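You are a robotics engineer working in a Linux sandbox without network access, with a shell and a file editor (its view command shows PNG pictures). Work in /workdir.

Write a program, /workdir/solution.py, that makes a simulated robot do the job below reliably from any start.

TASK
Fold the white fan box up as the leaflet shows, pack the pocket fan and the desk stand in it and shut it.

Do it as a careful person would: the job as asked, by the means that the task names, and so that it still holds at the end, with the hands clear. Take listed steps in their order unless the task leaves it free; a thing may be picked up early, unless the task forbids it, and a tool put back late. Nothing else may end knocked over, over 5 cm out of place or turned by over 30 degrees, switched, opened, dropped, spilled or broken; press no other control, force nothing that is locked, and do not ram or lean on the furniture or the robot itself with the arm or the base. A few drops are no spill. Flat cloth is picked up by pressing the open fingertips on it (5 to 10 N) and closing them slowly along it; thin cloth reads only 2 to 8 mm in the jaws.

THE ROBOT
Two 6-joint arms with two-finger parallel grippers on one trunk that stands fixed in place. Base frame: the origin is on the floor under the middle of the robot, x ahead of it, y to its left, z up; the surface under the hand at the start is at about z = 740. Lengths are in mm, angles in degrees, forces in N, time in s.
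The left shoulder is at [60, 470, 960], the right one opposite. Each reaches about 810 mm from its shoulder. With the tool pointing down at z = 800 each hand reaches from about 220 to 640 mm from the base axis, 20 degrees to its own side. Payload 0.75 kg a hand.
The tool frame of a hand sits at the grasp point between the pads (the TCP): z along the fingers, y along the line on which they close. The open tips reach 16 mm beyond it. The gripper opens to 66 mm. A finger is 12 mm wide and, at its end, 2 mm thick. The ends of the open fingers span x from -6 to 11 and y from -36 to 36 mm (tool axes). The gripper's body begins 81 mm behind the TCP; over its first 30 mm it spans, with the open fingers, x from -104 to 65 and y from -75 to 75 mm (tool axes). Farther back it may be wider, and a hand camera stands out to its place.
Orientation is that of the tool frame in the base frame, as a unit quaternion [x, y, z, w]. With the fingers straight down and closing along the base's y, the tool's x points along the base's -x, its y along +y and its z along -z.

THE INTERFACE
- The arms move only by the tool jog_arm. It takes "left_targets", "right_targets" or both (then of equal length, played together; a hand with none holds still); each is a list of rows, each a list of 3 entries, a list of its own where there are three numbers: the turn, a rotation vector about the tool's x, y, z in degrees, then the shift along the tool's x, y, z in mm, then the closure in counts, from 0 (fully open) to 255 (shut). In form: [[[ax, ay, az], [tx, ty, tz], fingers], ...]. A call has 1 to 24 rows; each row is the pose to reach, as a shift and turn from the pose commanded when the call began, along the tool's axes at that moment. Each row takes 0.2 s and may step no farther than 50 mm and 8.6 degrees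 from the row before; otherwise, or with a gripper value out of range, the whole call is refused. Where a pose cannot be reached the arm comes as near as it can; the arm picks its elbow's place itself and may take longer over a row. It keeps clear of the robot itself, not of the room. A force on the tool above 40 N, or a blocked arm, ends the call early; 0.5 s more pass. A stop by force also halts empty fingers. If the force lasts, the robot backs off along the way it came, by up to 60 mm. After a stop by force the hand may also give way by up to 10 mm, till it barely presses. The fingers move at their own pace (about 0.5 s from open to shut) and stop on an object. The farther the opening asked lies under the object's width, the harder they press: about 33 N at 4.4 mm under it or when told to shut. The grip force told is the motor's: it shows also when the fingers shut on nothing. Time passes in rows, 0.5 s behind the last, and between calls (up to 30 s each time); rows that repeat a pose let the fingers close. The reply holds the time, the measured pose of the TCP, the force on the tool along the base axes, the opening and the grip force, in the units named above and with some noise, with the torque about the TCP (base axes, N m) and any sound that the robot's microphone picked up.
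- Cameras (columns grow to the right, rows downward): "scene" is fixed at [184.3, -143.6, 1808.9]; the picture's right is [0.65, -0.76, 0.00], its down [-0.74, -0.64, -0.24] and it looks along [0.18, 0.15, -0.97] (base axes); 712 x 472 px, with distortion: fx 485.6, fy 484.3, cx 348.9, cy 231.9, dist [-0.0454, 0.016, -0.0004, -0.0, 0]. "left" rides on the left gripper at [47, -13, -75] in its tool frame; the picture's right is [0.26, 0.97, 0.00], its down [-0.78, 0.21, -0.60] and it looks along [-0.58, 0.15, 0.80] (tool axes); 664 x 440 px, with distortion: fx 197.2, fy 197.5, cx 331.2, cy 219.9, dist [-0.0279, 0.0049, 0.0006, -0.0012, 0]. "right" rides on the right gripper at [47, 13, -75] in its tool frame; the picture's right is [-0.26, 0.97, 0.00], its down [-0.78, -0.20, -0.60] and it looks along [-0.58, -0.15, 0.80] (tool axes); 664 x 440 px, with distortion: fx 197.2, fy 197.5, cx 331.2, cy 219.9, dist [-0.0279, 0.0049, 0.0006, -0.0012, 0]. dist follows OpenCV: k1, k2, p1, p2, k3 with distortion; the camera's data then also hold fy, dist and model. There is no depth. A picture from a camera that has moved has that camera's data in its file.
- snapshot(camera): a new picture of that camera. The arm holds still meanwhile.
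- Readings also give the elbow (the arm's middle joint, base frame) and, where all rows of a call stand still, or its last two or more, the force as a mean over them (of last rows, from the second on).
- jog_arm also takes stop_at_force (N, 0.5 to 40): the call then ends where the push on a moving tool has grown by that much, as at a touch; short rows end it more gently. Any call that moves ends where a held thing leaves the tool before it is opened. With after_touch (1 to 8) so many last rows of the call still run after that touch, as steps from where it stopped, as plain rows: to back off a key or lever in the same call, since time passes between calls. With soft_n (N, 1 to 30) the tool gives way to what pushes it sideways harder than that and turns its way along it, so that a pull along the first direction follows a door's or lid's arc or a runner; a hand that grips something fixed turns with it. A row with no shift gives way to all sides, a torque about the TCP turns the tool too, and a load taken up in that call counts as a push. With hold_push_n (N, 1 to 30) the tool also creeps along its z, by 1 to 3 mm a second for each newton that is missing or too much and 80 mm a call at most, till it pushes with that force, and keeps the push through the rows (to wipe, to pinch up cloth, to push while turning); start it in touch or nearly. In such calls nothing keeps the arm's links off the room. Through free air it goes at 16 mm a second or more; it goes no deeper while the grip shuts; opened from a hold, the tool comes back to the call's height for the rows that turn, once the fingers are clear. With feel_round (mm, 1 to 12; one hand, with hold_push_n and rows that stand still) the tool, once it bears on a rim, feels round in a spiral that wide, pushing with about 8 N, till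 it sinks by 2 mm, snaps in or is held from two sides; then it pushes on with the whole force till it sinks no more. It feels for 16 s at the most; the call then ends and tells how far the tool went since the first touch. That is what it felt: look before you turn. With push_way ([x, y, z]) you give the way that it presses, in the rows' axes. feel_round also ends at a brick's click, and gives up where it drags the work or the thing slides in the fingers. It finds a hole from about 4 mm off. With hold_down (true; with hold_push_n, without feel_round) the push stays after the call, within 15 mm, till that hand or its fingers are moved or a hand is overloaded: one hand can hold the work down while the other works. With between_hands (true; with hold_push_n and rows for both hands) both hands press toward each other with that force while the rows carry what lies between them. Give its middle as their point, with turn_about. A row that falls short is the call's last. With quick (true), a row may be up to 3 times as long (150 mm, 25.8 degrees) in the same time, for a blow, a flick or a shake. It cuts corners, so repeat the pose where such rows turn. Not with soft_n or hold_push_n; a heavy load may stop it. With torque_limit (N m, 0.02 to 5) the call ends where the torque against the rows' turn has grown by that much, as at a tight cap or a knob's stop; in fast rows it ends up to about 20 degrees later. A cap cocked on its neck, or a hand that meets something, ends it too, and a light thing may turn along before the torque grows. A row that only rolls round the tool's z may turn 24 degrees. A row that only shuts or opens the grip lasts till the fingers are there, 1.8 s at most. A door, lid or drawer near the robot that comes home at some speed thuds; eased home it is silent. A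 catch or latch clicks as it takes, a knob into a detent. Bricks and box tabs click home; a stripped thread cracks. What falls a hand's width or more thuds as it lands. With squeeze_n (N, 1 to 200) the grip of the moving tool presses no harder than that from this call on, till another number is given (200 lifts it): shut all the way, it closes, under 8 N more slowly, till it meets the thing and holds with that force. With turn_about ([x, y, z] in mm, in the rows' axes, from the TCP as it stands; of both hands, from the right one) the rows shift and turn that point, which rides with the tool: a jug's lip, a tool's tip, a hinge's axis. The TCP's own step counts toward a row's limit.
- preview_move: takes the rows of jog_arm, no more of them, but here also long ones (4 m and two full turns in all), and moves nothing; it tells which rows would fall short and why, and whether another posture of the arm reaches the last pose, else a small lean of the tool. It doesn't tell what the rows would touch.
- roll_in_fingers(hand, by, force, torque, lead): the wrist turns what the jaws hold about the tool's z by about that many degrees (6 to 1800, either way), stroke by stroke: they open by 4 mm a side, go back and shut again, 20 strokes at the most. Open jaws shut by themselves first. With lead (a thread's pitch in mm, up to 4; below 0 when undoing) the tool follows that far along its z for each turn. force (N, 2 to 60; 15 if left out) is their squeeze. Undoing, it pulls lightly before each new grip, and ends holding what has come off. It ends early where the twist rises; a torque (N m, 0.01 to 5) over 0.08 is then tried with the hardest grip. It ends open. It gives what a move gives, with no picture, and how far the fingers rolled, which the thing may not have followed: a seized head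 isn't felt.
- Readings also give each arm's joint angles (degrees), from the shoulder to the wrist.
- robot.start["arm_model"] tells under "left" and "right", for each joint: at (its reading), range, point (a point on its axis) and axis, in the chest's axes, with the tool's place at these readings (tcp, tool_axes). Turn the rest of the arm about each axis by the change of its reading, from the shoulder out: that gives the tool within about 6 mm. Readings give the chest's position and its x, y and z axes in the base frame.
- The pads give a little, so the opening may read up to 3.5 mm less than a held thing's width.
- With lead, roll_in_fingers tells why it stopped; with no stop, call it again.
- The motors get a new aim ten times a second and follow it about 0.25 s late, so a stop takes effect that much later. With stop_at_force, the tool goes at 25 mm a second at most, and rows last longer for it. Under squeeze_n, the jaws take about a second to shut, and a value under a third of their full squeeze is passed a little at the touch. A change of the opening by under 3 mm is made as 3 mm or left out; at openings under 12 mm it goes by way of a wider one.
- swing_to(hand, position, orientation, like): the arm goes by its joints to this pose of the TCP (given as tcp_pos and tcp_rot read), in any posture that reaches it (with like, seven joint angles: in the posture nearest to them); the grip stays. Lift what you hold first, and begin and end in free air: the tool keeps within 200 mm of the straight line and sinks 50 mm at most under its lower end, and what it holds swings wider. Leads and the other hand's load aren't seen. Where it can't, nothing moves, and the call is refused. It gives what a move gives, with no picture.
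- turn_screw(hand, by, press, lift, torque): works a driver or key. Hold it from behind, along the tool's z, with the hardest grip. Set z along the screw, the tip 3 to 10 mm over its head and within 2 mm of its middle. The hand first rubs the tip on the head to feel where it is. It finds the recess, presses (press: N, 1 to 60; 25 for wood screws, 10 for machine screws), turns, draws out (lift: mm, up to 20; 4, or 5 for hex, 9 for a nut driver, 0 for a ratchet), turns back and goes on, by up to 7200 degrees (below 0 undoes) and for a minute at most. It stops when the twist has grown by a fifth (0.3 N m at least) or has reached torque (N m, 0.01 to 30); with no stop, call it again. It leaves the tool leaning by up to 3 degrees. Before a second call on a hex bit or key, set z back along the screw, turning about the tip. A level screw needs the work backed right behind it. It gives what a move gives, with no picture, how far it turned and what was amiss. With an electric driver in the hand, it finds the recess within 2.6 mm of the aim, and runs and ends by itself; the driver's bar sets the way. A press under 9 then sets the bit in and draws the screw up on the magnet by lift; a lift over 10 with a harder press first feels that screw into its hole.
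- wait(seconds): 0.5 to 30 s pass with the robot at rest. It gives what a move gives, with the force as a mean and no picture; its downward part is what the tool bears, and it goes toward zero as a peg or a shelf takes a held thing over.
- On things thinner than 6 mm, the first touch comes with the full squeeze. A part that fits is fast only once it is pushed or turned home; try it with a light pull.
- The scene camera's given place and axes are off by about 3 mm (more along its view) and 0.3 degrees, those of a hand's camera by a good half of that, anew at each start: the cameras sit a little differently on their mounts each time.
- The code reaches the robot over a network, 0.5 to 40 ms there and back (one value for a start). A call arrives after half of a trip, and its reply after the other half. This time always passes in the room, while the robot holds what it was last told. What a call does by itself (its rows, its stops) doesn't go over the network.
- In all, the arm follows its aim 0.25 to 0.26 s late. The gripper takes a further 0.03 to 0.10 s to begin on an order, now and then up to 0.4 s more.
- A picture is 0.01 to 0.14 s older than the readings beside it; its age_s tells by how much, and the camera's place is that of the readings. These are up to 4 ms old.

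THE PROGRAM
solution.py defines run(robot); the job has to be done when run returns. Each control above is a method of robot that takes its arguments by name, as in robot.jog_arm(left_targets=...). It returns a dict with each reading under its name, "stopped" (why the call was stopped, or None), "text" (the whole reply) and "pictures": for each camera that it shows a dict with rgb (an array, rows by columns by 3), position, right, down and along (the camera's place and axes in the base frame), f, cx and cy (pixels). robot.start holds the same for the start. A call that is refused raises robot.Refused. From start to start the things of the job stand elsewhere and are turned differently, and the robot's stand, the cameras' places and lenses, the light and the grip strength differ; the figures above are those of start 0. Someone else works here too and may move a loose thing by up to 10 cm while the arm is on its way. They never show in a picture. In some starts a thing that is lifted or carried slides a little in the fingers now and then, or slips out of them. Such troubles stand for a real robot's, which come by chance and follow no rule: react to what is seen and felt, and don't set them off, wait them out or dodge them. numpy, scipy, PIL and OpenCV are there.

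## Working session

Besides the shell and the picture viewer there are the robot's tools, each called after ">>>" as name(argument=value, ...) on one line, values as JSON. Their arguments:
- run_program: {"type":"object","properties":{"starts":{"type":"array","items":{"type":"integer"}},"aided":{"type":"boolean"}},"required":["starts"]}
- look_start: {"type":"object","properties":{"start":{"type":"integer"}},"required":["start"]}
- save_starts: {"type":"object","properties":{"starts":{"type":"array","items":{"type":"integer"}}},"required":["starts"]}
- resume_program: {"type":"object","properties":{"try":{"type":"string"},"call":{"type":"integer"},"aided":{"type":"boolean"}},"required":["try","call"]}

Start 0 reads:
time: 0.0
left_tcp_pos: [375.3, 181.9, 966.0]
left_tcp_rot: [0.002, 1.0, 0.006, -0.005]
left_ft_force: [0.0, -0.4, 0.4]
left_ft_torque: [-0.01, 0.01, -0.02]
left_grip_width: 66.1
left_gripper_force: 0.0
left_joint angles: [42.4, 15.6, 0.0, 87.4, 0.0, 78.0, 42.2]
left_elbow: [161.9, 377.0, 1233.1]
right_tcp_pos: [277.5, -77.9, 1042.9]
right_tcp_rot: [-0.002, 1.0, -0.007, -0.003]
right_ft_force: [0.7, -1.1, 0.4]
right_ft_torque: [0.02, 0.0, 0.03]
right_grip_width: 66.1
right_gripper_force: 0.0
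right_joint angles: [61.0, 18.6, 0.0, 68.2, 0.0, 94.2, 60.7]
right_elbow: [134.1, -337.0, 1225.0]
chest position: [-0.0, 0.0, 960.0]
chest axes: [[1.0, 0.0, 0.0], [0.0, 1.0, 0.0], [0.0, 0.0, 1.0]]
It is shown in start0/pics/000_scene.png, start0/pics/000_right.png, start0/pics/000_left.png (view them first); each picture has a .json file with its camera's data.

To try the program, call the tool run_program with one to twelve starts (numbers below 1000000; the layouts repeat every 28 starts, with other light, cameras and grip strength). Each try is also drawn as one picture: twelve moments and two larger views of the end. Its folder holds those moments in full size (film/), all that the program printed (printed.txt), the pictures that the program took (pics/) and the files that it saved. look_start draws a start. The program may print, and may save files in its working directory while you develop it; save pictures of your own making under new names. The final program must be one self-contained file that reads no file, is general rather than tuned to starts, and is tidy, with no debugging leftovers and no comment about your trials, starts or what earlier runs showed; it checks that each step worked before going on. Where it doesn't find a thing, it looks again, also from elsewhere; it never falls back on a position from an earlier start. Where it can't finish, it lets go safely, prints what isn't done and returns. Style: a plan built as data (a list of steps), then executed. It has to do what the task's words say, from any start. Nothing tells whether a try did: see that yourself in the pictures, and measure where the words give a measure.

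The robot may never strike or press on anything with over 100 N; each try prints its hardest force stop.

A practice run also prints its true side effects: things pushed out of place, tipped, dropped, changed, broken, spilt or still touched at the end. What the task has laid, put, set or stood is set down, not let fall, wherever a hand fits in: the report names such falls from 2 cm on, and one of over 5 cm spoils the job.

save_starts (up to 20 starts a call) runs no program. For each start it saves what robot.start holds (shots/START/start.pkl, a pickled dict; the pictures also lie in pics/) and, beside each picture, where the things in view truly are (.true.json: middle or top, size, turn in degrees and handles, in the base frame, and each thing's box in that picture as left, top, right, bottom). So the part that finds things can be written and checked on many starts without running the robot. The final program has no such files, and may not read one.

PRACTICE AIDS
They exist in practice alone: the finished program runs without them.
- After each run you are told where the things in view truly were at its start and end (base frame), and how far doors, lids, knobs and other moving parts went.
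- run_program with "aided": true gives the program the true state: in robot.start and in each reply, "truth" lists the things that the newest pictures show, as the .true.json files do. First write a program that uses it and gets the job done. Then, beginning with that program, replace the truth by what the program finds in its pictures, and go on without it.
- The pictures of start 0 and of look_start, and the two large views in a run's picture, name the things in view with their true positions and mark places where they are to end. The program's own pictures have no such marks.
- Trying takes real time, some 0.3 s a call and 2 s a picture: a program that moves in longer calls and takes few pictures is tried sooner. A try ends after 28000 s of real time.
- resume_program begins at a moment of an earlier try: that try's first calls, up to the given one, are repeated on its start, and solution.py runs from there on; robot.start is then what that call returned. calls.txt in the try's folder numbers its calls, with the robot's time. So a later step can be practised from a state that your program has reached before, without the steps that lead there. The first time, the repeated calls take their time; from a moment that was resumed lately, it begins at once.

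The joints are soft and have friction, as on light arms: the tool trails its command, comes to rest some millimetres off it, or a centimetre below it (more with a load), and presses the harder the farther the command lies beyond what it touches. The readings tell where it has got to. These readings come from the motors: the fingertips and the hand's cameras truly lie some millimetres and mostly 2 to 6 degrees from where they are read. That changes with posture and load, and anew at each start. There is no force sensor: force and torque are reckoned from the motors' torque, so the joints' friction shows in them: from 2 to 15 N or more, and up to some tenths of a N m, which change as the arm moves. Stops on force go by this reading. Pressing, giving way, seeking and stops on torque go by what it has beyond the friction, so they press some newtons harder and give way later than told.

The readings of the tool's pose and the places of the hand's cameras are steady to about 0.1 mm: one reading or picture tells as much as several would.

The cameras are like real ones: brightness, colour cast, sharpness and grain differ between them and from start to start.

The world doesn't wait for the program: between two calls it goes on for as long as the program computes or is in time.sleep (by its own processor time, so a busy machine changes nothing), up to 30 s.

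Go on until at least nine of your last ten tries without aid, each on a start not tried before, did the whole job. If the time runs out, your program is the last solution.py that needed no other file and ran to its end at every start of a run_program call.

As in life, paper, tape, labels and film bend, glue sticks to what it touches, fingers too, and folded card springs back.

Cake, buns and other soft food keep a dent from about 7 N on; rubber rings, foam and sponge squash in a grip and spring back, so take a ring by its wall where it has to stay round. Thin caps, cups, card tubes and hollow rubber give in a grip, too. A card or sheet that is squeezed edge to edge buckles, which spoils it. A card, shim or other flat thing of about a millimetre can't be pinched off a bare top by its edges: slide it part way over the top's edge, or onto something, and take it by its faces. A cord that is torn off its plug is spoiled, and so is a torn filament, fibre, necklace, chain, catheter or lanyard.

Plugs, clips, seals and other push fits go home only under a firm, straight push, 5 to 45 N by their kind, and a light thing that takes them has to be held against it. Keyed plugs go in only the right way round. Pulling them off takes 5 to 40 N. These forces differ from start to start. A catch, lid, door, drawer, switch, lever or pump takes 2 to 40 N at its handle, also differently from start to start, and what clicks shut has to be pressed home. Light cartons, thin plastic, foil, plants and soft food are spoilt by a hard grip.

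```bash
cd /workdir; ls -laR . | head -50; cat start0/pics/*.json; nproc; free -g; python3 -c "import sys; print(sys.version)"; pip list 2>/dev/null
```

```text
.:
total 16
drwxr-xr-x  4 agent agent 4096 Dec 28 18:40 .
drwxr-xr-x 22 root  root  4096 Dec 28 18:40 ..
drwxr-xr-x  2 agent agent 4096 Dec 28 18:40 pics
drwxr-xr-x  3 agent agent 4096 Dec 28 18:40 start0

./pics:
total 8
drwxr-xr-x 2 agent agent 4096 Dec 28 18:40 .
drwxr-xr-x 4 agent agent 4096 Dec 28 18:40 ..

./start0:
total 12
drwxr-xr-x 3 agent agent 4096 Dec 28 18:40 .
drwxr-xr-x 4 agent agent 4096 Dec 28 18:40 ..
drwxr-xr-x 2 agent agent 4096 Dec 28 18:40 pics

./start0/pics:
total 1192
drwxr-xr-x 2 agent agent   4096 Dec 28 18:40 .
drwxr-xr-x 3 agent agent   4096 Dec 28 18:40 ..
-rw-r--r-- 1 agent agent    275 Jan  1  1970 000_left.json
-rw-r--r-- 1 agent agent 336882 Jan  1  1970 000_left.png
-rw-r--r-- 1 agent agent    275 Jan  1  1970 000_right.json
-rw-r--r-- 1 agent agent 446869 Jan  1  1970 000_right.png
-rw-r--r-- 1 agent agent    273 Jan  1  1970 000_scene.json
-rw-r--r-- 1 agent agent 406695 Jan  1  1970 000_scene.png
{"position": [329.2, 169.7, 1042.1], "right": [-0.2532, 0.9673, 0.0153], "down": [0.7834, 0.1957, 0.5899], "along": [0.5676, 0.1614, -0.8073], "f": 197.2, "cx": 331.2, "cy": 219.9, "fy": 197.5, "dist": [-0.0279, 0.0049, 0.0006, -0.0012, 0], "model": "radial", "age_s": 0.035}{"position": [229.5, -65.7, 1119.3], "right": [0.2519, 0.9676, -0.0152], "down": [0.7814, -0.1941, 0.593], "along": [0.5709, -0.1612, -0.805], "f": 197.2, "cx": 331.2, "cy": 219.9, "fy": 197.5, "dist": [-0.0279, 0.0049, 0.0006, -0.0012, 0], "model": "radial", "age_s": 0.036}{"position": [184.3, -143.6, 1808.9], "right": [0.6537, -0.7567, 0.0], "down": [-0.7354, -0.6353, -0.2359], "along": [0.1785, 0.1542, -0.9718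], "f": 485.6, "cx": 348.9, "cy": 231.9, "fy": 484.3, "dist": [-0.0454, 0.016, -0.0004, -0.0, 0], "model": "radial", "age_s": 0.117}2
               total        used        free      shared  buff/cache   available
Mem:               3           0           3           0           0           3
Swap:              0           0           0
3.13.15 (main, Aug  5 2026, 12:25:43) [GCC 15.3.0]
```

View /workdir/start0/pics/000_scene.png

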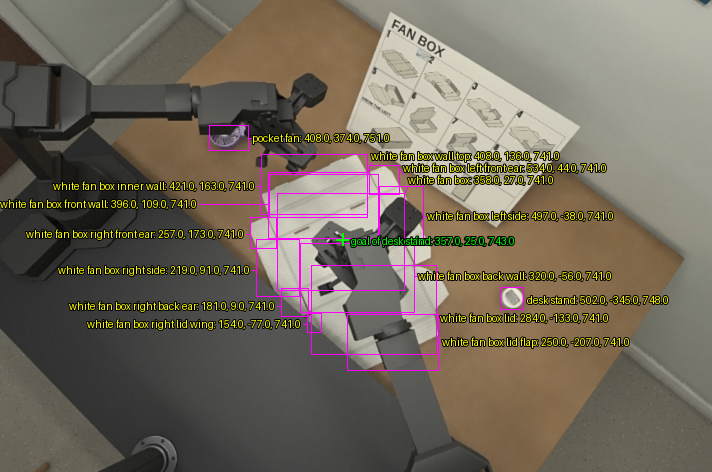

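View /workdir/start0/pics/000_right.png

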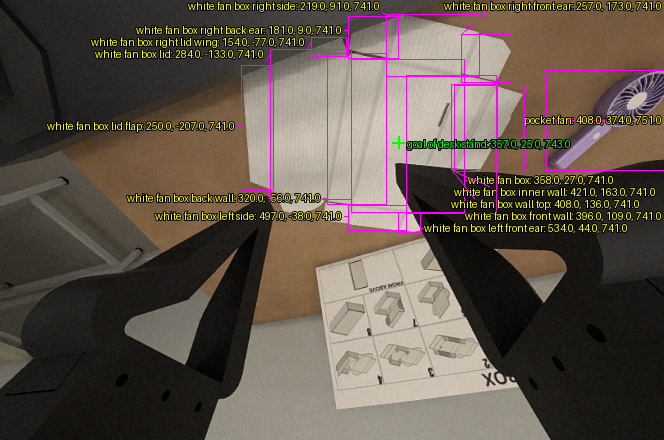

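View /workdir/start0/pics/000_left.png

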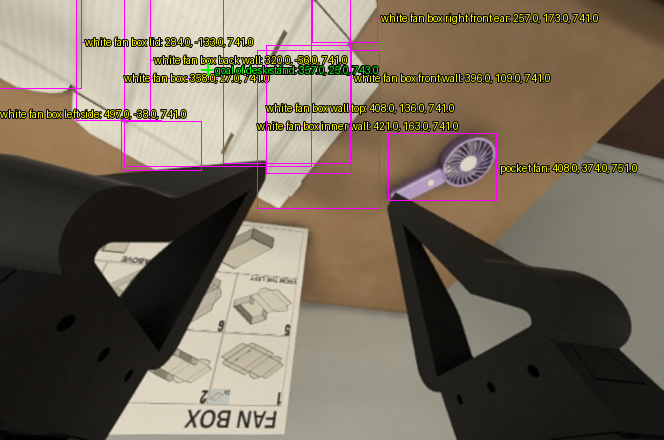

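>>> save_starts(starts=[0,1,2,3,4,5,6,7,8,9,10,11,12,13,14,15,16,17,18,19])

```text
shots/0: start.pkl, pics/000_scene.true.json, pics/000_right.true.json, pics/000_left.true.json
shots/1: start.pkl, pics/000_scene.true.json, pics/000_right.true.json, pics/000_left.true.json
shots/2: start.pkl, pics/000_scene.true.json, pics/000_right.true.json, pics/000_left.true.json
shots/3: start.pkl, pics/000_scene.true.json, pics/000_right.true.json, pics/000_left.true.json
shots/4: start.pkl, pics/000_scene.true.json, pics/000_right.true.json, pics/000_left.true.json
shots/5: start.pkl, pics/000_scene.true.json, pics/000_right.true.json, pics/000_left.true.json
shots/6: start.pkl, pics/000_scene.true.json, pics/000_right.true.json, pics/000_left.true.json
shots/7: start.pkl, pics/000_scene.true.json, pics/000_right.true.json, pics/000_left.true.json
shots/8: start.pkl, pics/000_scene.true.json, pics/000_right.true.json, pics/000_left.true.json
shots/9: start.pkl, pics/000_scene.true.json, pics/000_right.true.json, pics/000_left.true.json
shots/10: start.pkl, pics/000_scene.true.json, pics/000_right.true.json, pics/000_left.true.json
shots/11: start.pkl, pics/000_scene.true.json, pics/000_right.true.json, pics/000_left.true.json
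shots/12: start.pkl, pics/000_scene.true.json, pics/000_right.true.json, pics/000_left.true.json
shots/13: start.pkl, pics/000_scene.true.json, pics/000_right.true.json, pics/000_left.true.json
shots/14: start.pkl, pics/000_scene.true.json, pics/000_right.true.json, pics/000_left.true.json
shots/15: start.pkl, pics/000_scene.true.json, pics/000_right.true.json, pics/000_left.true.json
shots/16: start.pkl, pics/000_scene.true.json, pics/000_right.true.json, pics/000_left.true.json
shots/17: start.pkl, pics/000_scene.true.json, pics/000_right.true.json, pics/000_left.true.json
shots/18: start.pkl, pics/000_scene.true.json, pics/000_right.true.json, pics/000_left.true.json
shots/19: start.pkl, pics/000_scene.true.json, pics/000_right.true.json, pics/000_left.true.json
```

```bash
cd /workdir; python3 -c "
import numpy, scipy, cv2, PIL
print(numpy.__version__, scipy.__version__, cv2.__version__, PIL.__version__)
try:
    import matplotlib; print(matplotlib.__version__)
except Exception as e: print(e)
import pkgutil
print([m.name for m in pkgutil.iter_modules() if 'site-packages' in str(m.module_finder)])
"; which gcc g++
```

```text
2.3.5 1.16.1 4.12.0 12.3.0
No module named 'matplotlib'
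['OpenGL', 'PIL', 'absl', 'etils', 'fsspec', 'glfw', 'importlib_resources', 'mujoco', 'numpy', 'scipy', 'typing_extensions', 'zipp']which: no gcc in (/usr/local/sbin:/usr/local/bin:/usr/sbin:/usr/bin:/sbin:/bin)
which: no g++ in (/usr/local/sbin:/usr/local/bin:/usr/sbin:/usr/bin:/sbin:/bin)
```

>>> save_starts(starts=[20,21,22,23,24,25,26,27,28,29,30,31,32,33,34,35,36,37,38,39])

```text
shots/20: start.pkl, pics/000_scene.true.json, pics/000_right.true.json, pics/000_left.true.json
shots/21: start.pkl, pics/000_scene.true.json, pics/000_right.true.json, pics/000_left.true.json
shots/22: start.pkl, pics/000_scene.true.json, pics/000_right.true.json, pics/000_left.true.json
shots/23: start.pkl, pics/000_scene.true.json, pics/000_right.true.json, pics/000_left.true.json
shots/24: start.pkl, pics/000_scene.true.json, pics/000_right.true.json, pics/000_left.true.json
shots/25: start.pkl, pics/000_scene.true.json, pics/000_right.true.json, pics/000_left.true.json
shots/26: start.pkl, pics/000_scene.true.json, pics/000_right.true.json, pics/000_left.true.json
shots/27: start.pkl, pics/000_scene.true.json, pics/000_right.true.json, pics/000_left.true.json
shots/28: start.pkl, pics/000_scene.true.json, pics/000_right.true.json, pics/000_left.true.json
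shots/29: start.pkl, pics/000_scene.true.json, pics/000_right.true.json, pics/000_left.true.json
shots/30: start.pkl, pics/000_scene.true.json, pics/000_right.true.json, pics/000_left.true.json
shots/31: start.pkl, pics/000_scene.true.json, pics/000_right.true.json, pics/000_left.true.json
shots/32: start.pkl, pics/000_scene.true.json, pics/000_right.true.json, pics/000_left.true.json
shots/33: start.pkl, pics/000_scene.true.json, pics/000_right.true.json, pics/000_left.true.json
shots/34: start.pkl, pics/000_scene.true.json, pics/000_right.true.json, pics/000_left.true.json
shots/35: start.pkl, pics/000_scene.true.json, pics/000_right.true.json, pics/000_left.true.json
shots/36: start.pkl, pics/000_scene.true.json, pics/000_right.true.json, pics/000_left.true.json
shots/37: start.pkl, pics/000_scene.true.json, pics/000_right.true.json, pics/000_left.true.json
shots/38: start.pkl, pics/000_scene.true.json, pics/000_right.true.json, pics/000_left.true.json
shots/39: start.pkl, pics/000_scene.true.json, pics/000_right.true.json, pics/000_left.true.json
```

```bash
cd /workdir; ls shots/0 shots/0/pics; cat shots/0/pics/000_scene.true.json; python3 -c "
import pickle
d=pickle.load(open('shots/0/start.pkl','rb'))
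for k,v in d.items():
    if k!='pictures': print(k, v)
print({k:(v if k!='rgb' else v.shape) for k,v in d['pictures']['scene'].items()})
"
```

```text
shots/0:
pics
start.pkl

shots/0/pics:
000_left.json
000_left.png
000_left.true.json
000_right.json
000_right.png
000_right.true.json
000_scene.json
000_scene.png
000_scene.true.json
{"time_s": 0.0, "things": [{"name": "white fan box", "centre": [358.0, 27.0, 741.0], "size": [253.0, 128.0, 3.0], "yaw": 155.0, "tilt": 0, "foot_top_z": [740.0, 743.0], "box": [277, 193, 404, 290]}, {"name": "pocket fan", "centre": [408.0, 374.0, 751.0], "size": [160.0, 76.0, 22.0], "yaw": -42.0, "tilt": 0, "foot_top_z": [740.0, 762.0], "box": [209, 125, 248, 150]}, {"name": "white fan box inside", "top": [357.0, 25.0, 743.0], "size": [226.0, 91.0], "yaw": 155.0}, {"name": "desk stand", "centre": [502.0, -345.0, 748.0], "size": [46.0, 46.0, 17.0], "yaw": -103.0, "tilt": 0, "foot_top_z": [740.0, 757.0], "box": [500, 287, 523, 309]}, {"name": "white fan box inner wall", "centre": [421.0, 163.0, 741.0], "handles": [[428.0, 179.0, 741.0]], "moves": "turns", "axis": [0.91, -0.42, 0.0], "pivot": [410.0, 139.0, 741.0], "now": -0.0, "shut_open": [90.0, 0.0], "box": [261, 154, 367, 214]}, {"name": "white fan box wall top", "centre": [408.0, 136.0, 741.0], "moves": "turns", "axis": [0.91, -0.42, 0.0], "pivot": [407.0, 133.0, 741.0], "now": -0.0, "shut_open": [90.0, 0.0], "box": [269, 172, 367, 217]}, {"name": "white fan box front wall", "centre": [396.0, 109.0, 741.0], "moves": "turns", "axis": [0.91, -0.42, 0.0], "pivot": [385.0, 85.0, 741.0], "now": -0.0, "shut_open": [90.0, 0.0], "box": [268, 174, 378, 238]}, {"name": "white fan box right front ear", "centre": [257.0, 173.0, 741.0], "handles": [[270.0, 191.0, 741.0]], "moves": "turns", "axis": [0.91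, -0.42, 0.0], "pivot": [244.0, 146.0, 741.0], "now": -0.0, "shut_open": [90.0, 0.0], "box": [250, 217, 276, 248]}, {"name": "white fan box right side", "centre": [219.0, 91.0, 741.0], "moves": "turns", "axis": [0.42, 0.91, 0.0], "pivot": [243.0, 80.0, 741.0], "now": 0.0, "shut_open": [90.0, 0.0], "box": [256, 239, 299, 296]}, {"name": "white fan box left front ear", "centre": [534.0, 44.0, 741.0], "handles": [[534.0, 69.0, 741.0]], "moves": "turns", "axis": [0.91, -0.42, 0.0], "pivot": [523.0, 17.0, 741.0], "now": -0.0, "shut_open": [90.0, 0.0], "box": [369, 165, 399, 194]}, {"name": "white fan box back wall", "centre": [320.0, -56.0, 741.0], "moves": "turns", "axis": [-0.91, 0.42, 0.0], "pivot": [331.0, -32.0, 741.0], "now": -0.0, "shut_open": [90.0, 0.0], "box": [300, 243, 414, 312]}, {"name": "white fan box lid", "centre": [284.0, -133.0, 741.0], "moves": "turns", "axis": [-0.91, 0.42, 0.0], "pivot": [309.0, -80.0, 741.0], "now": -0.0, "shut_open": [90.0, 0.0], "box": [311, 265, 436, 354]}, {"name": "white fan box right lid wing", "centre": [154.0, -77.0, 741.0], "handles": [[133.0, -81.0, 741.0]], "moves": "turns", "axis": [0.42, 0.91, 0.0], "pivot": [173.0, -82.0, 741.0], "now": 0.0, "shut_open": [90.0, 0.0], "box": [307, 313, 321, 332]}, {"name": "white fan box lid flap", "centre": [250.0, -207.0, 741.0], "handles": [[244.0, -220.0, 741.0]], "moves": "turns", "axis": [-0.91, 0.42, 0.0], "pivot": [259.0, -187.0, 741.0], "now": -0.0, "shut_open": [90.0, 0.0], "box": [347, 314, 438, 370]}, {"name": "white fan box right back ear", "centre": [181.0, 9.0, 741.0], "handles": [[175.0, -13.0, 741.0]], "moves": "turns", "axis": [-0.91, 0.42, 0.0], "pivot": [193.0, 36.0, 741.0], "now": 0.0, "shut_open": [90.0, 0.0], "box": [281, 288, 308, 316]}, {"name": "white fan box left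 side", "centre": [497.0, -38.0, 741.0], "moves": "turns", "axis": [-0.42, -0.91, 0.0], "pivot": [473.0, -26.0, 741.0], "now": 0.0, "shut_open": [90.0, 0.0], "box": [379, 186, 423, 241]}]}stopped None
text time: 0.0
left_tcp_pos: [375.3, 181.9, 966.0]
left_tcp_rot: [0.002, 1.0, 0.006, -0.005]
left_ft_force: [0.0, -0.4, 0.4]
left_ft_torque: [-0.01, 0.01, -0.02]
left_grip_width: 66.1
left_gripper_force: 0.0
left_joint angles: [42.4, 15.6, 0.0, 87.4, 0.0, 78.0, 42.2]
left_elbow: [161.9, 377.0, 1233.1]
right_tcp_pos: [277.5, -77.9, 1042.9]
right_tcp_rot: [-0.002, 1.0, -0.007, -0.003]
right_ft_force: [0.7, -1.1, 0.4]
right_ft_torque: [0.02, 0.0, 0.03]
right_grip_width: 66.1
right_gripper_force: 0.0
right_joint angles: [61.0, 18.6, 0.0, 68.2, 0.0, 94.2, 60.7]
right_elbow: [134.1, -337.0, 1225.0]
chest position: [-0.0, 0.0, 960.0]
chest axes: [[1.0, 0.0, 0.0], [0.0, 1.0, 0.0], [0.0, 0.0, 1.0]]
time 0.0
left_tcp_pos [375.3, 181.9, 966.0]
left_tcp_rot [0.002, 1.0, 0.006, -0.005]
left_ft_force [0.0, -0.4, 0.4]
left_ft_torque [-0.01, 0.01, -0.02]
left_grip_width 66.1
left_gripper_force 0.0
left_joint angles [42.4, 15.6, 0.0, 87.4, 0.0, 78.0, 42.2]
left_elbow [161.9, 377.0, 1233.1]
right_tcp_pos [277.5, -77.9, 1042.9]
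right_tcp_rot [-0.002, 1.0, -0.007, -0.003]
right_ft_force [0.7, -1.1, 0.4]
right_ft_torque [0.02, 0.0, 0.03]
right_grip_width 66.1
right_gripper_force 0.0
right_joint angles [61.0, 18.6, 0.0, 68.2, 0.0, 94.2, 60.7]
right_elbow [134.1, -337.0, 1225.0]
chest position [-0.0, 0.0, 960.0]
chest axes [[1.0, 0.0, 0.0], [0.0, 1.0, 0.0], [0.0, 0.0, 1.0]]
arm_model {'left': {'at': [42.43, 15.59, 0.0, 87.37, -0.03, 78.0, 42.22], 'range': [[-175.0, 175.0], [-104.0, 70.0], [0.0, 0.0], [2.0, 178.0], [-175.0, 175.0], [-105.0, 126.0], [-175.0, 175.0]], 'point': [[60.0, 470.0, -48.0], [60.0, 470.0, 0.0], [60.0, 470.0, 0.0], [161.9, 376.9, 272.9], [305.7, 245.4, 228.1], [377.6, 179.6, 205.7], [376.4, 180.8, 100.9]], 'axis': [[0.0, 0.0, -1.0], [0.6748, 0.738, 0.0], [0.0, 0.0, 0.0], [0.6748, 0.738, 0.0], [-0.7192, 0.6576, 0.2243], [0.6748, 0.738, 0.0006], [0.012, -0.0118, 0.9999]], 'slides': [False, False, False, False, False, False, False], 'tcp': [375.3, 182.0, 6.0], 'tool_axes': [[-0.9999, 0.003, 0.0113], [0.0031, 0.9999, 0.0117], [-0.0112, 0.0118, -0.9999]]}, 'right': {'at': [60.99, 18.57, 0.0, 68.18, 0.01, 94.21, 60.71], 'range': [[-175.0, 175.0], [-104.0, 70.0], [0.0, 0.0], [2.0, 178.0], [-175.0, 175.0], [-105.0, 126.0], [-175.0, 175.0]], 'point': [[60.0, -470.0, -48.0], [60.0, -470.0, 0.0], [60.0, -470.0, 0.0], [133.7, -337.1, 265.4], [230.6, -162.5, 276.8], [279.0, -75.2, 282.5], [278.1, -76.7, 177.7]], 'axis': [[0.0, 0.0, 1.0], [-0.8745, 0.485, 0.0], [0.0, 0.0, 0.0], [-0.8745, 0.485, 0.0], [0.4842, 0.8731, 0.0568], [-0.8745, 0.485, 0.0002], [-0.0083, -0.0145, -0.9999]], 'slides': [False, False, False, False, False, False, False], 'tcp': [277.4, -78.1, 82.7], 'tool_axes': [[-1.0, -0.0041, 0.0076], [-0.0042, 0.9999, -0.0145], [-0.0075, -0.0145, -0.9999]]}}
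{'position': array([ 184.3, -143.6, 1808.9]), 'right': array([ 0.6537, -0.7567,  0.    ]), 'down': array([-0.7354, -0.6353, -0.2359]), 'along': array([ 0.1785,  0.1542, -0.9718]), 'f': 485.6, 'cx': 348.9, 'cy': 231.9, 'fy': 484.3, 'dist': array([-0.0454,  0.016 , -0.0004, -0.    ,  0.    ]), 'model': 'radial', 'age_s': 0.117, 'rgb': (472, 712, 3)}
```

```bash
cd /workdir; cat > /tmp/a.py <<'E'
import json,glob,numpy as np
from PIL import Image
for s in range(40):
    T={}
    for c in ['scene','left','right']:
        for t in json.load(open(f'shots/{s}/pics/000_{c}.true.json'))['things']: T[t['name']]=t
    b=T.get('white fan box');f=T.get('pocket fan');d=T.get('desk stand')
    o=[n for n in T if 'white fan box' not in n and n not in('pocket fan','desk stand')]
    print(s,b['centre'],b['size'],b['yaw'],T.get('white fan box inside',{}).get('size'),'|',f and (f['centre'],f['size'],f['yaw']),'|',d and (d['centre'],d['size']),o)
W=Image.new('RGB',(712*3,472*4))
for k in range(3):
  for i in range(12):
    s=k*12+i
    W.paste(Image.open(f'shots/{s}/pics/000_scene.png'),(712*(i%3),472*(i//3)))
  W.save(f'/tmp/m{k}.png')
E
python3 /tmp/a.py
```

```text
0 [358.0, 27.0, 741.0] [253.0, 128.0, 3.0] 155.0 [226.0, 91.0] | ([408.0, 374.0, 751.0], [160.0, 76.0, 22.0], -42.0) | ([502.0, -345.0, 748.0], [46.0, 46.0, 17.0]) []
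1 [415.0, -42.0, 741.0] [253.0, 128.0, 3.0] 178.0 [226.0, 91.0] | ([498.0, 366.0, 751.0], [160.0, 76.0, 22.0], 101.0) | ([467.0, -378.0, 748.0], [46.0, 46.0, 17.0]) []
2 [375.0, -26.0, 741.0] [253.0, 128.0, 3.0] -167.0 [226.0, 91.0] | ([323.0, 261.0, 751.0], [160.0, 76.0, 22.0], -120.0) | ([457.0, -394.0, 748.0], [46.0, 46.0, 17.0]) []
3 [313.0, -4.0, 741.0] [253.0, 128.0, 3.0] 173.0 [226.0, 91.0] | ([412.0, 351.0, 751.0], [160.0, 76.0, 22.0], -97.0) | ([410.0, -344.0, 748.0], [46.0, 46.0, 17.0]) ['leaflet']
4 [406.0, 70.0, 741.0] [253.0, 128.0, 3.0] 172.0 [226.0, 91.0] | ([342.0, 328.0, 751.0], [160.0, 76.0, 22.0], 158.0) | ([384.0, -337.0, 748.0], [46.0, 46.0, 17.0]) []
5 [393.0, 70.0, 741.0] [253.0, 128.0, 3.0] 172.0 [226.0, 91.0] | ([554.0, 352.0, 751.0], [160.0, 76.0, 22.0], 129.0) | ([405.0, -326.0, 748.0], [46.0, 46.0, 17.0]) []
6 [390.0, 84.0, 741.0] [253.0, 128.0, 3.0] -176.0 [226.0, 91.0] | ([424.0, 479.0, 751.0], [160.0, 76.0, 22.0], 21.0) | ([328.0, -264.0, 748.0], [46.0, 46.0, 17.0]) []
7 [398.0, 30.0, 741.0] [253.0, 128.0, 3.0] 155.0 [226.0, 91.0] | ([339.0, 436.0, 751.0], [160.0, 76.0, 22.0], 62.0) | ([518.0, -313.0, 748.0], [46.0, 46.0, 17.0]) []
8 [402.0, -68.0, 741.0] [253.0, 128.0, 3.0] -172.0 [226.0, 91.0] | ([485.0, 255.0, 751.0], [160.0, 76.0, 22.0], -135.0) | ([445.0, -427.0, 748.0], [46.0, 46.0, 17.0]) []
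9 [360.0, 101.0, 741.0] [253.0, 128.0, 3.0] 172.0 [226.0, 91.0] | ([337.0, 494.0, 751.0], [160.0, 76.0, 22.0], -70.0) | ([287.0, -284.0, 748.0], [46.0, 46.0, 17.0]) []
10 [415.0, 102.0, 741.0] [253.0, 128.0, 3.0] 169.0 [226.0, 91.0] | ([430.0, 436.0, 751.0], [160.0, 76.0, 22.0], -28.0) | ([379.0, -247.0, 748.0], [46.0, 46.0, 17.0]) []
11 [346.0, 77.0, 741.0] [253.0, 128.0, 3.0] -159.0 [226.0, 91.0] | ([369.0, 431.0, 751.0], [160.0, 76.0, 22.0], -66.0) | ([326.0, -314.0, 748.0], [46.0, 46.0, 17.0]) []
12 [364.0, -69.0, 741.0] [253.0, 128.0, 3.0] -166.0 [226.0, 91.0] | ([417.0, 321.0, 751.0], [160.0, 76.0, 22.0], -161.0) | ([325.0, -441.0, 748.0], [46.0, 46.0, 17.0]) []
13 [311.0, 88.0, 741.0] [253.0, 128.0, 3.0] -178.0 [226.0, 91.0] | ([387.0, 384.0, 751.0], [160.0, 76.0, 22.0], 178.0) | ([432.0, -239.0, 748.0], [46.0, 46.0, 17.0]) ['leaflet']
14 [364.0, -93.0, 741.0] [253.0, 128.0, 3.0] 171.0 [226.0, 91.0] | ([349.0, 266.0, 751.0], [160.0, 76.0, 22.0], -75.0) | ([295.0, -491.0, 748.0], [46.0, 46.0, 17.0]) []
15 [397.0, -40.0, 741.0] [253.0, 128.0, 3.0] 176.0 [226.0, 91.0] | ([479.0, 234.0, 751.0], [160.0, 76.0, 22.0], -149.0) | ([344.0, -408.0, 748.0], [46.0, 46.0, 17.0]) []
16 [391.0, -114.0, 741.0] [253.0, 128.0, 3.0] -171.0 [226.0, 91.0] | ([446.0, 211.0, 751.0], [160.0, 76.0, 22.0], -7.0) | ([584.0, -444.0, 748.0], [46.0, 46.0, 17.0]) []
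17 [320.0, 18.0, 741.0] [253.0, 128.0, 3.0] -166.0 [226.0, 91.0] | ([363.0, 432.0, 751.0], [160.0, 76.0, 22.0], 5.0) | ([279.0, -333.0, 748.0], [46.0, 46.0, 17.0]) []
18 [392.0, 46.0, 741.0] [253.0, 128.0, 3.0] 157.0 [226.0, 91.0] | ([364.0, 386.0, 751.0], [160.0, 76.0, 22.0], 12.0) | ([379.0, -304.0, 748.0], [46.0, 46.0, 17.0]) []
19 [420.0, -34.0, 741.0] [253.0, 128.0, 3.0] 166.0 [226.0, 91.0] | ([429.0, 339.0, 751.0], [160.0, 76.0, 22.0], -102.0) | ([354.0, -409.0, 748.0], [46.0, 46.0, 17.0]) []
20 [460.0, 93.0, 741.0] [253.0, 128.0, 3.0] 178.0 [226.0, 91.0] | ([526.0, 389.0, 751.0], [160.0, 76.0, 22.0], -54.0) | ([445.0, -369.0, 748.0], [46.0, 46.0, 17.0]) []
21 [393.0, 94.0, 741.0] [253.0, 128.0, 3.0] -178.0 [226.0, 91.0] | ([329.0, 394.0, 751.0], [160.0, 76.0, 22.0], 43.0) | ([471.0, -259.0, 748.0], [46.0, 46.0, 17.0]) []
22 [445.0, 54.0, 741.0] [253.0, 128.0, 3.0] 167.0 [226.0, 91.0] | ([448.0, 418.0, 751.0], [160.0, 76.0, 22.0], 18.0) | ([614.0, -264.0, 748.0], [46.0, 46.0, 17.0]) []
23 [365.0, 71.0, 741.0] [253.0, 128.0, 3.0] 161.0 [226.0, 91.0] | ([458.0, 481.0, 751.0], [160.0, 76.0, 22.0], 44.0) | ([254.0, -334.0, 748.0], [46.0, 46.0, 17.0]) []
24 [372.0, 142.0, 741.0] [253.0, 128.0, 3.0] 178.0 [226.0, 91.0] | ([439.0, 398.0, 751.0], [160.0, 76.0, 22.0], 20.0) | ([363.0, -226.0, 748.0], [46.0, 46.0, 17.0]) []
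25 [361.0, 31.0, 741.0] [253.0, 128.0, 3.0] -151.0 [226.0, 91.0] | ([391.0, 262.0, 751.0], [160.0, 76.0, 22.0], -177.0) | ([436.0, -385.0, 748.0], [46.0, 46.0, 17.0]) []
26 [351.0, 115.0, 741.0] [253.0, 128.0, 3.0] 172.0 [226.0, 91.0] | ([359.0, 373.0, 751.0], [160.0, 76.0, 22.0], 18.0) | ([255.0, -240.0, 748.0], [46.0, 46.0, 17.0]) []
27 [391.0, -27.0, 741.0] [253.0, 128.0, 3.0] -161.0 [226.0, 91.0] | ([373.0, 242.0, 751.0], [160.0, 76.0, 22.0], 13.0) | ([337.0, -467.0, 748.0], [46.0, 46.0, 17.0]) []
28 [358.0, 27.0, 741.0] [253.0, 128.0, 3.0] 155.0 [226.0, 91.0] | ([408.0, 374.0, 751.0], [160.0, 76.0, 22.0], -42.0) | ([502.0, -345.0, 748.0], [46.0, 46.0, 17.0]) []
29 [415.0, -42.0, 741.0] [253.0, 128.0, 3.0] 178.0 [226.0, 91.0] | ([498.0, 366.0, 751.0], [160.0, 76.0, 22.0], 101.0) | ([467.0, -378.0, 748.0], [46.0, 46.0, 17.0]) []
30 [375.0, -26.0, 741.0] [253.0, 128.0, 3.0] -167.0 [226.0, 91.0] | ([323.0, 261.0, 751.0], [160.0, 76.0, 22.0], -120.0) | ([457.0, -394.0, 748.0], [46.0, 46.0, 17.0]) []
31 [313.0, -4.0, 741.0] [253.0, 128.0, 3.0] 173.0 [226.0, 91.0] | ([412.0, 351.0, 751.0], [160.0, 76.0, 22.0], -97.0) | ([410.0, -344.0, 748.0], [46.0, 46.0, 17.0]) ['leaflet']
32 [406.0, 70.0, 741.0] [253.0, 128.0, 3.0] 172.0 [226.0, 91.0] | ([342.0, 328.0, 751.0], [160.0, 76.0, 22.0], 158.0) | ([384.0, -337.0, 748.0], [46.0, 46.0, 17.0]) []
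33 [393.0, 70.0, 741.0] [253.0, 128.0, 3.0] 172.0 [226.0, 91.0] | ([554.0, 352.0, 751.0], [160.0, 76.0, 22.0], 129.0) | ([405.0, -326.0, 748.0], [46.0, 46.0, 17.0]) []
34 [390.0, 84.0, 741.0] [253.0, 128.0, 3.0] -176.0 [226.0, 91.0] | ([424.0, 479.0, 751.0], [160.0, 76.0, 22.0], 21.0) | ([328.0, -264.0, 748.0], [46.0, 46.0, 17.0]) []
35 [398.0, 30.0, 741.0] [253.0, 128.0, 3.0] 155.0 [226.0, 91.0] | ([339.0, 436.0, 751.0], [160.0, 76.0, 22.0], 62.0) | ([518.0, -313.0, 748.0], [46.0, 46.0, 17.0]) []
36 [402.0, -69.0, 741.0] [253.0, 128.0, 3.0] -172.0 [226.0, 91.0] | ([485.0, 255.0, 751.0], [160.0, 76.0, 22.0], -135.0) | ([445.0, -427.0, 748.0], [46.0, 46.0, 17.0]) []
37 [360.0, 101.0, 741.0] [253.0, 128.0, 3.0] 172.0 [226.0, 91.0] | ([337.0, 494.0, 751.0], [160.0, 76.0, 22.0], -70.0) | ([287.0, -284.0, 748.0], [46.0, 46.0, 17.0]) []
38 [415.0, 102.0, 741.0] [253.0, 128.0, 3.0] 169.0 [226.0, 91.0] | ([430.0, 436.0, 751.0], [160.0, 76.0, 22.0], -28.0) | ([379.0, -247.0, 748.0], [46.0, 46.0, 17.0]) []
39 [346.0, 77.0, 741.0] [253.0, 128.0, 3.0] -159.0 [226.0, 91.0] | ([369.0, 431.0, 751.0], [160.0, 76.0, 22.0], -66.0) | ([326.0, -314.0, 748.0], [46.0, 46.0, 17.0]) []
```

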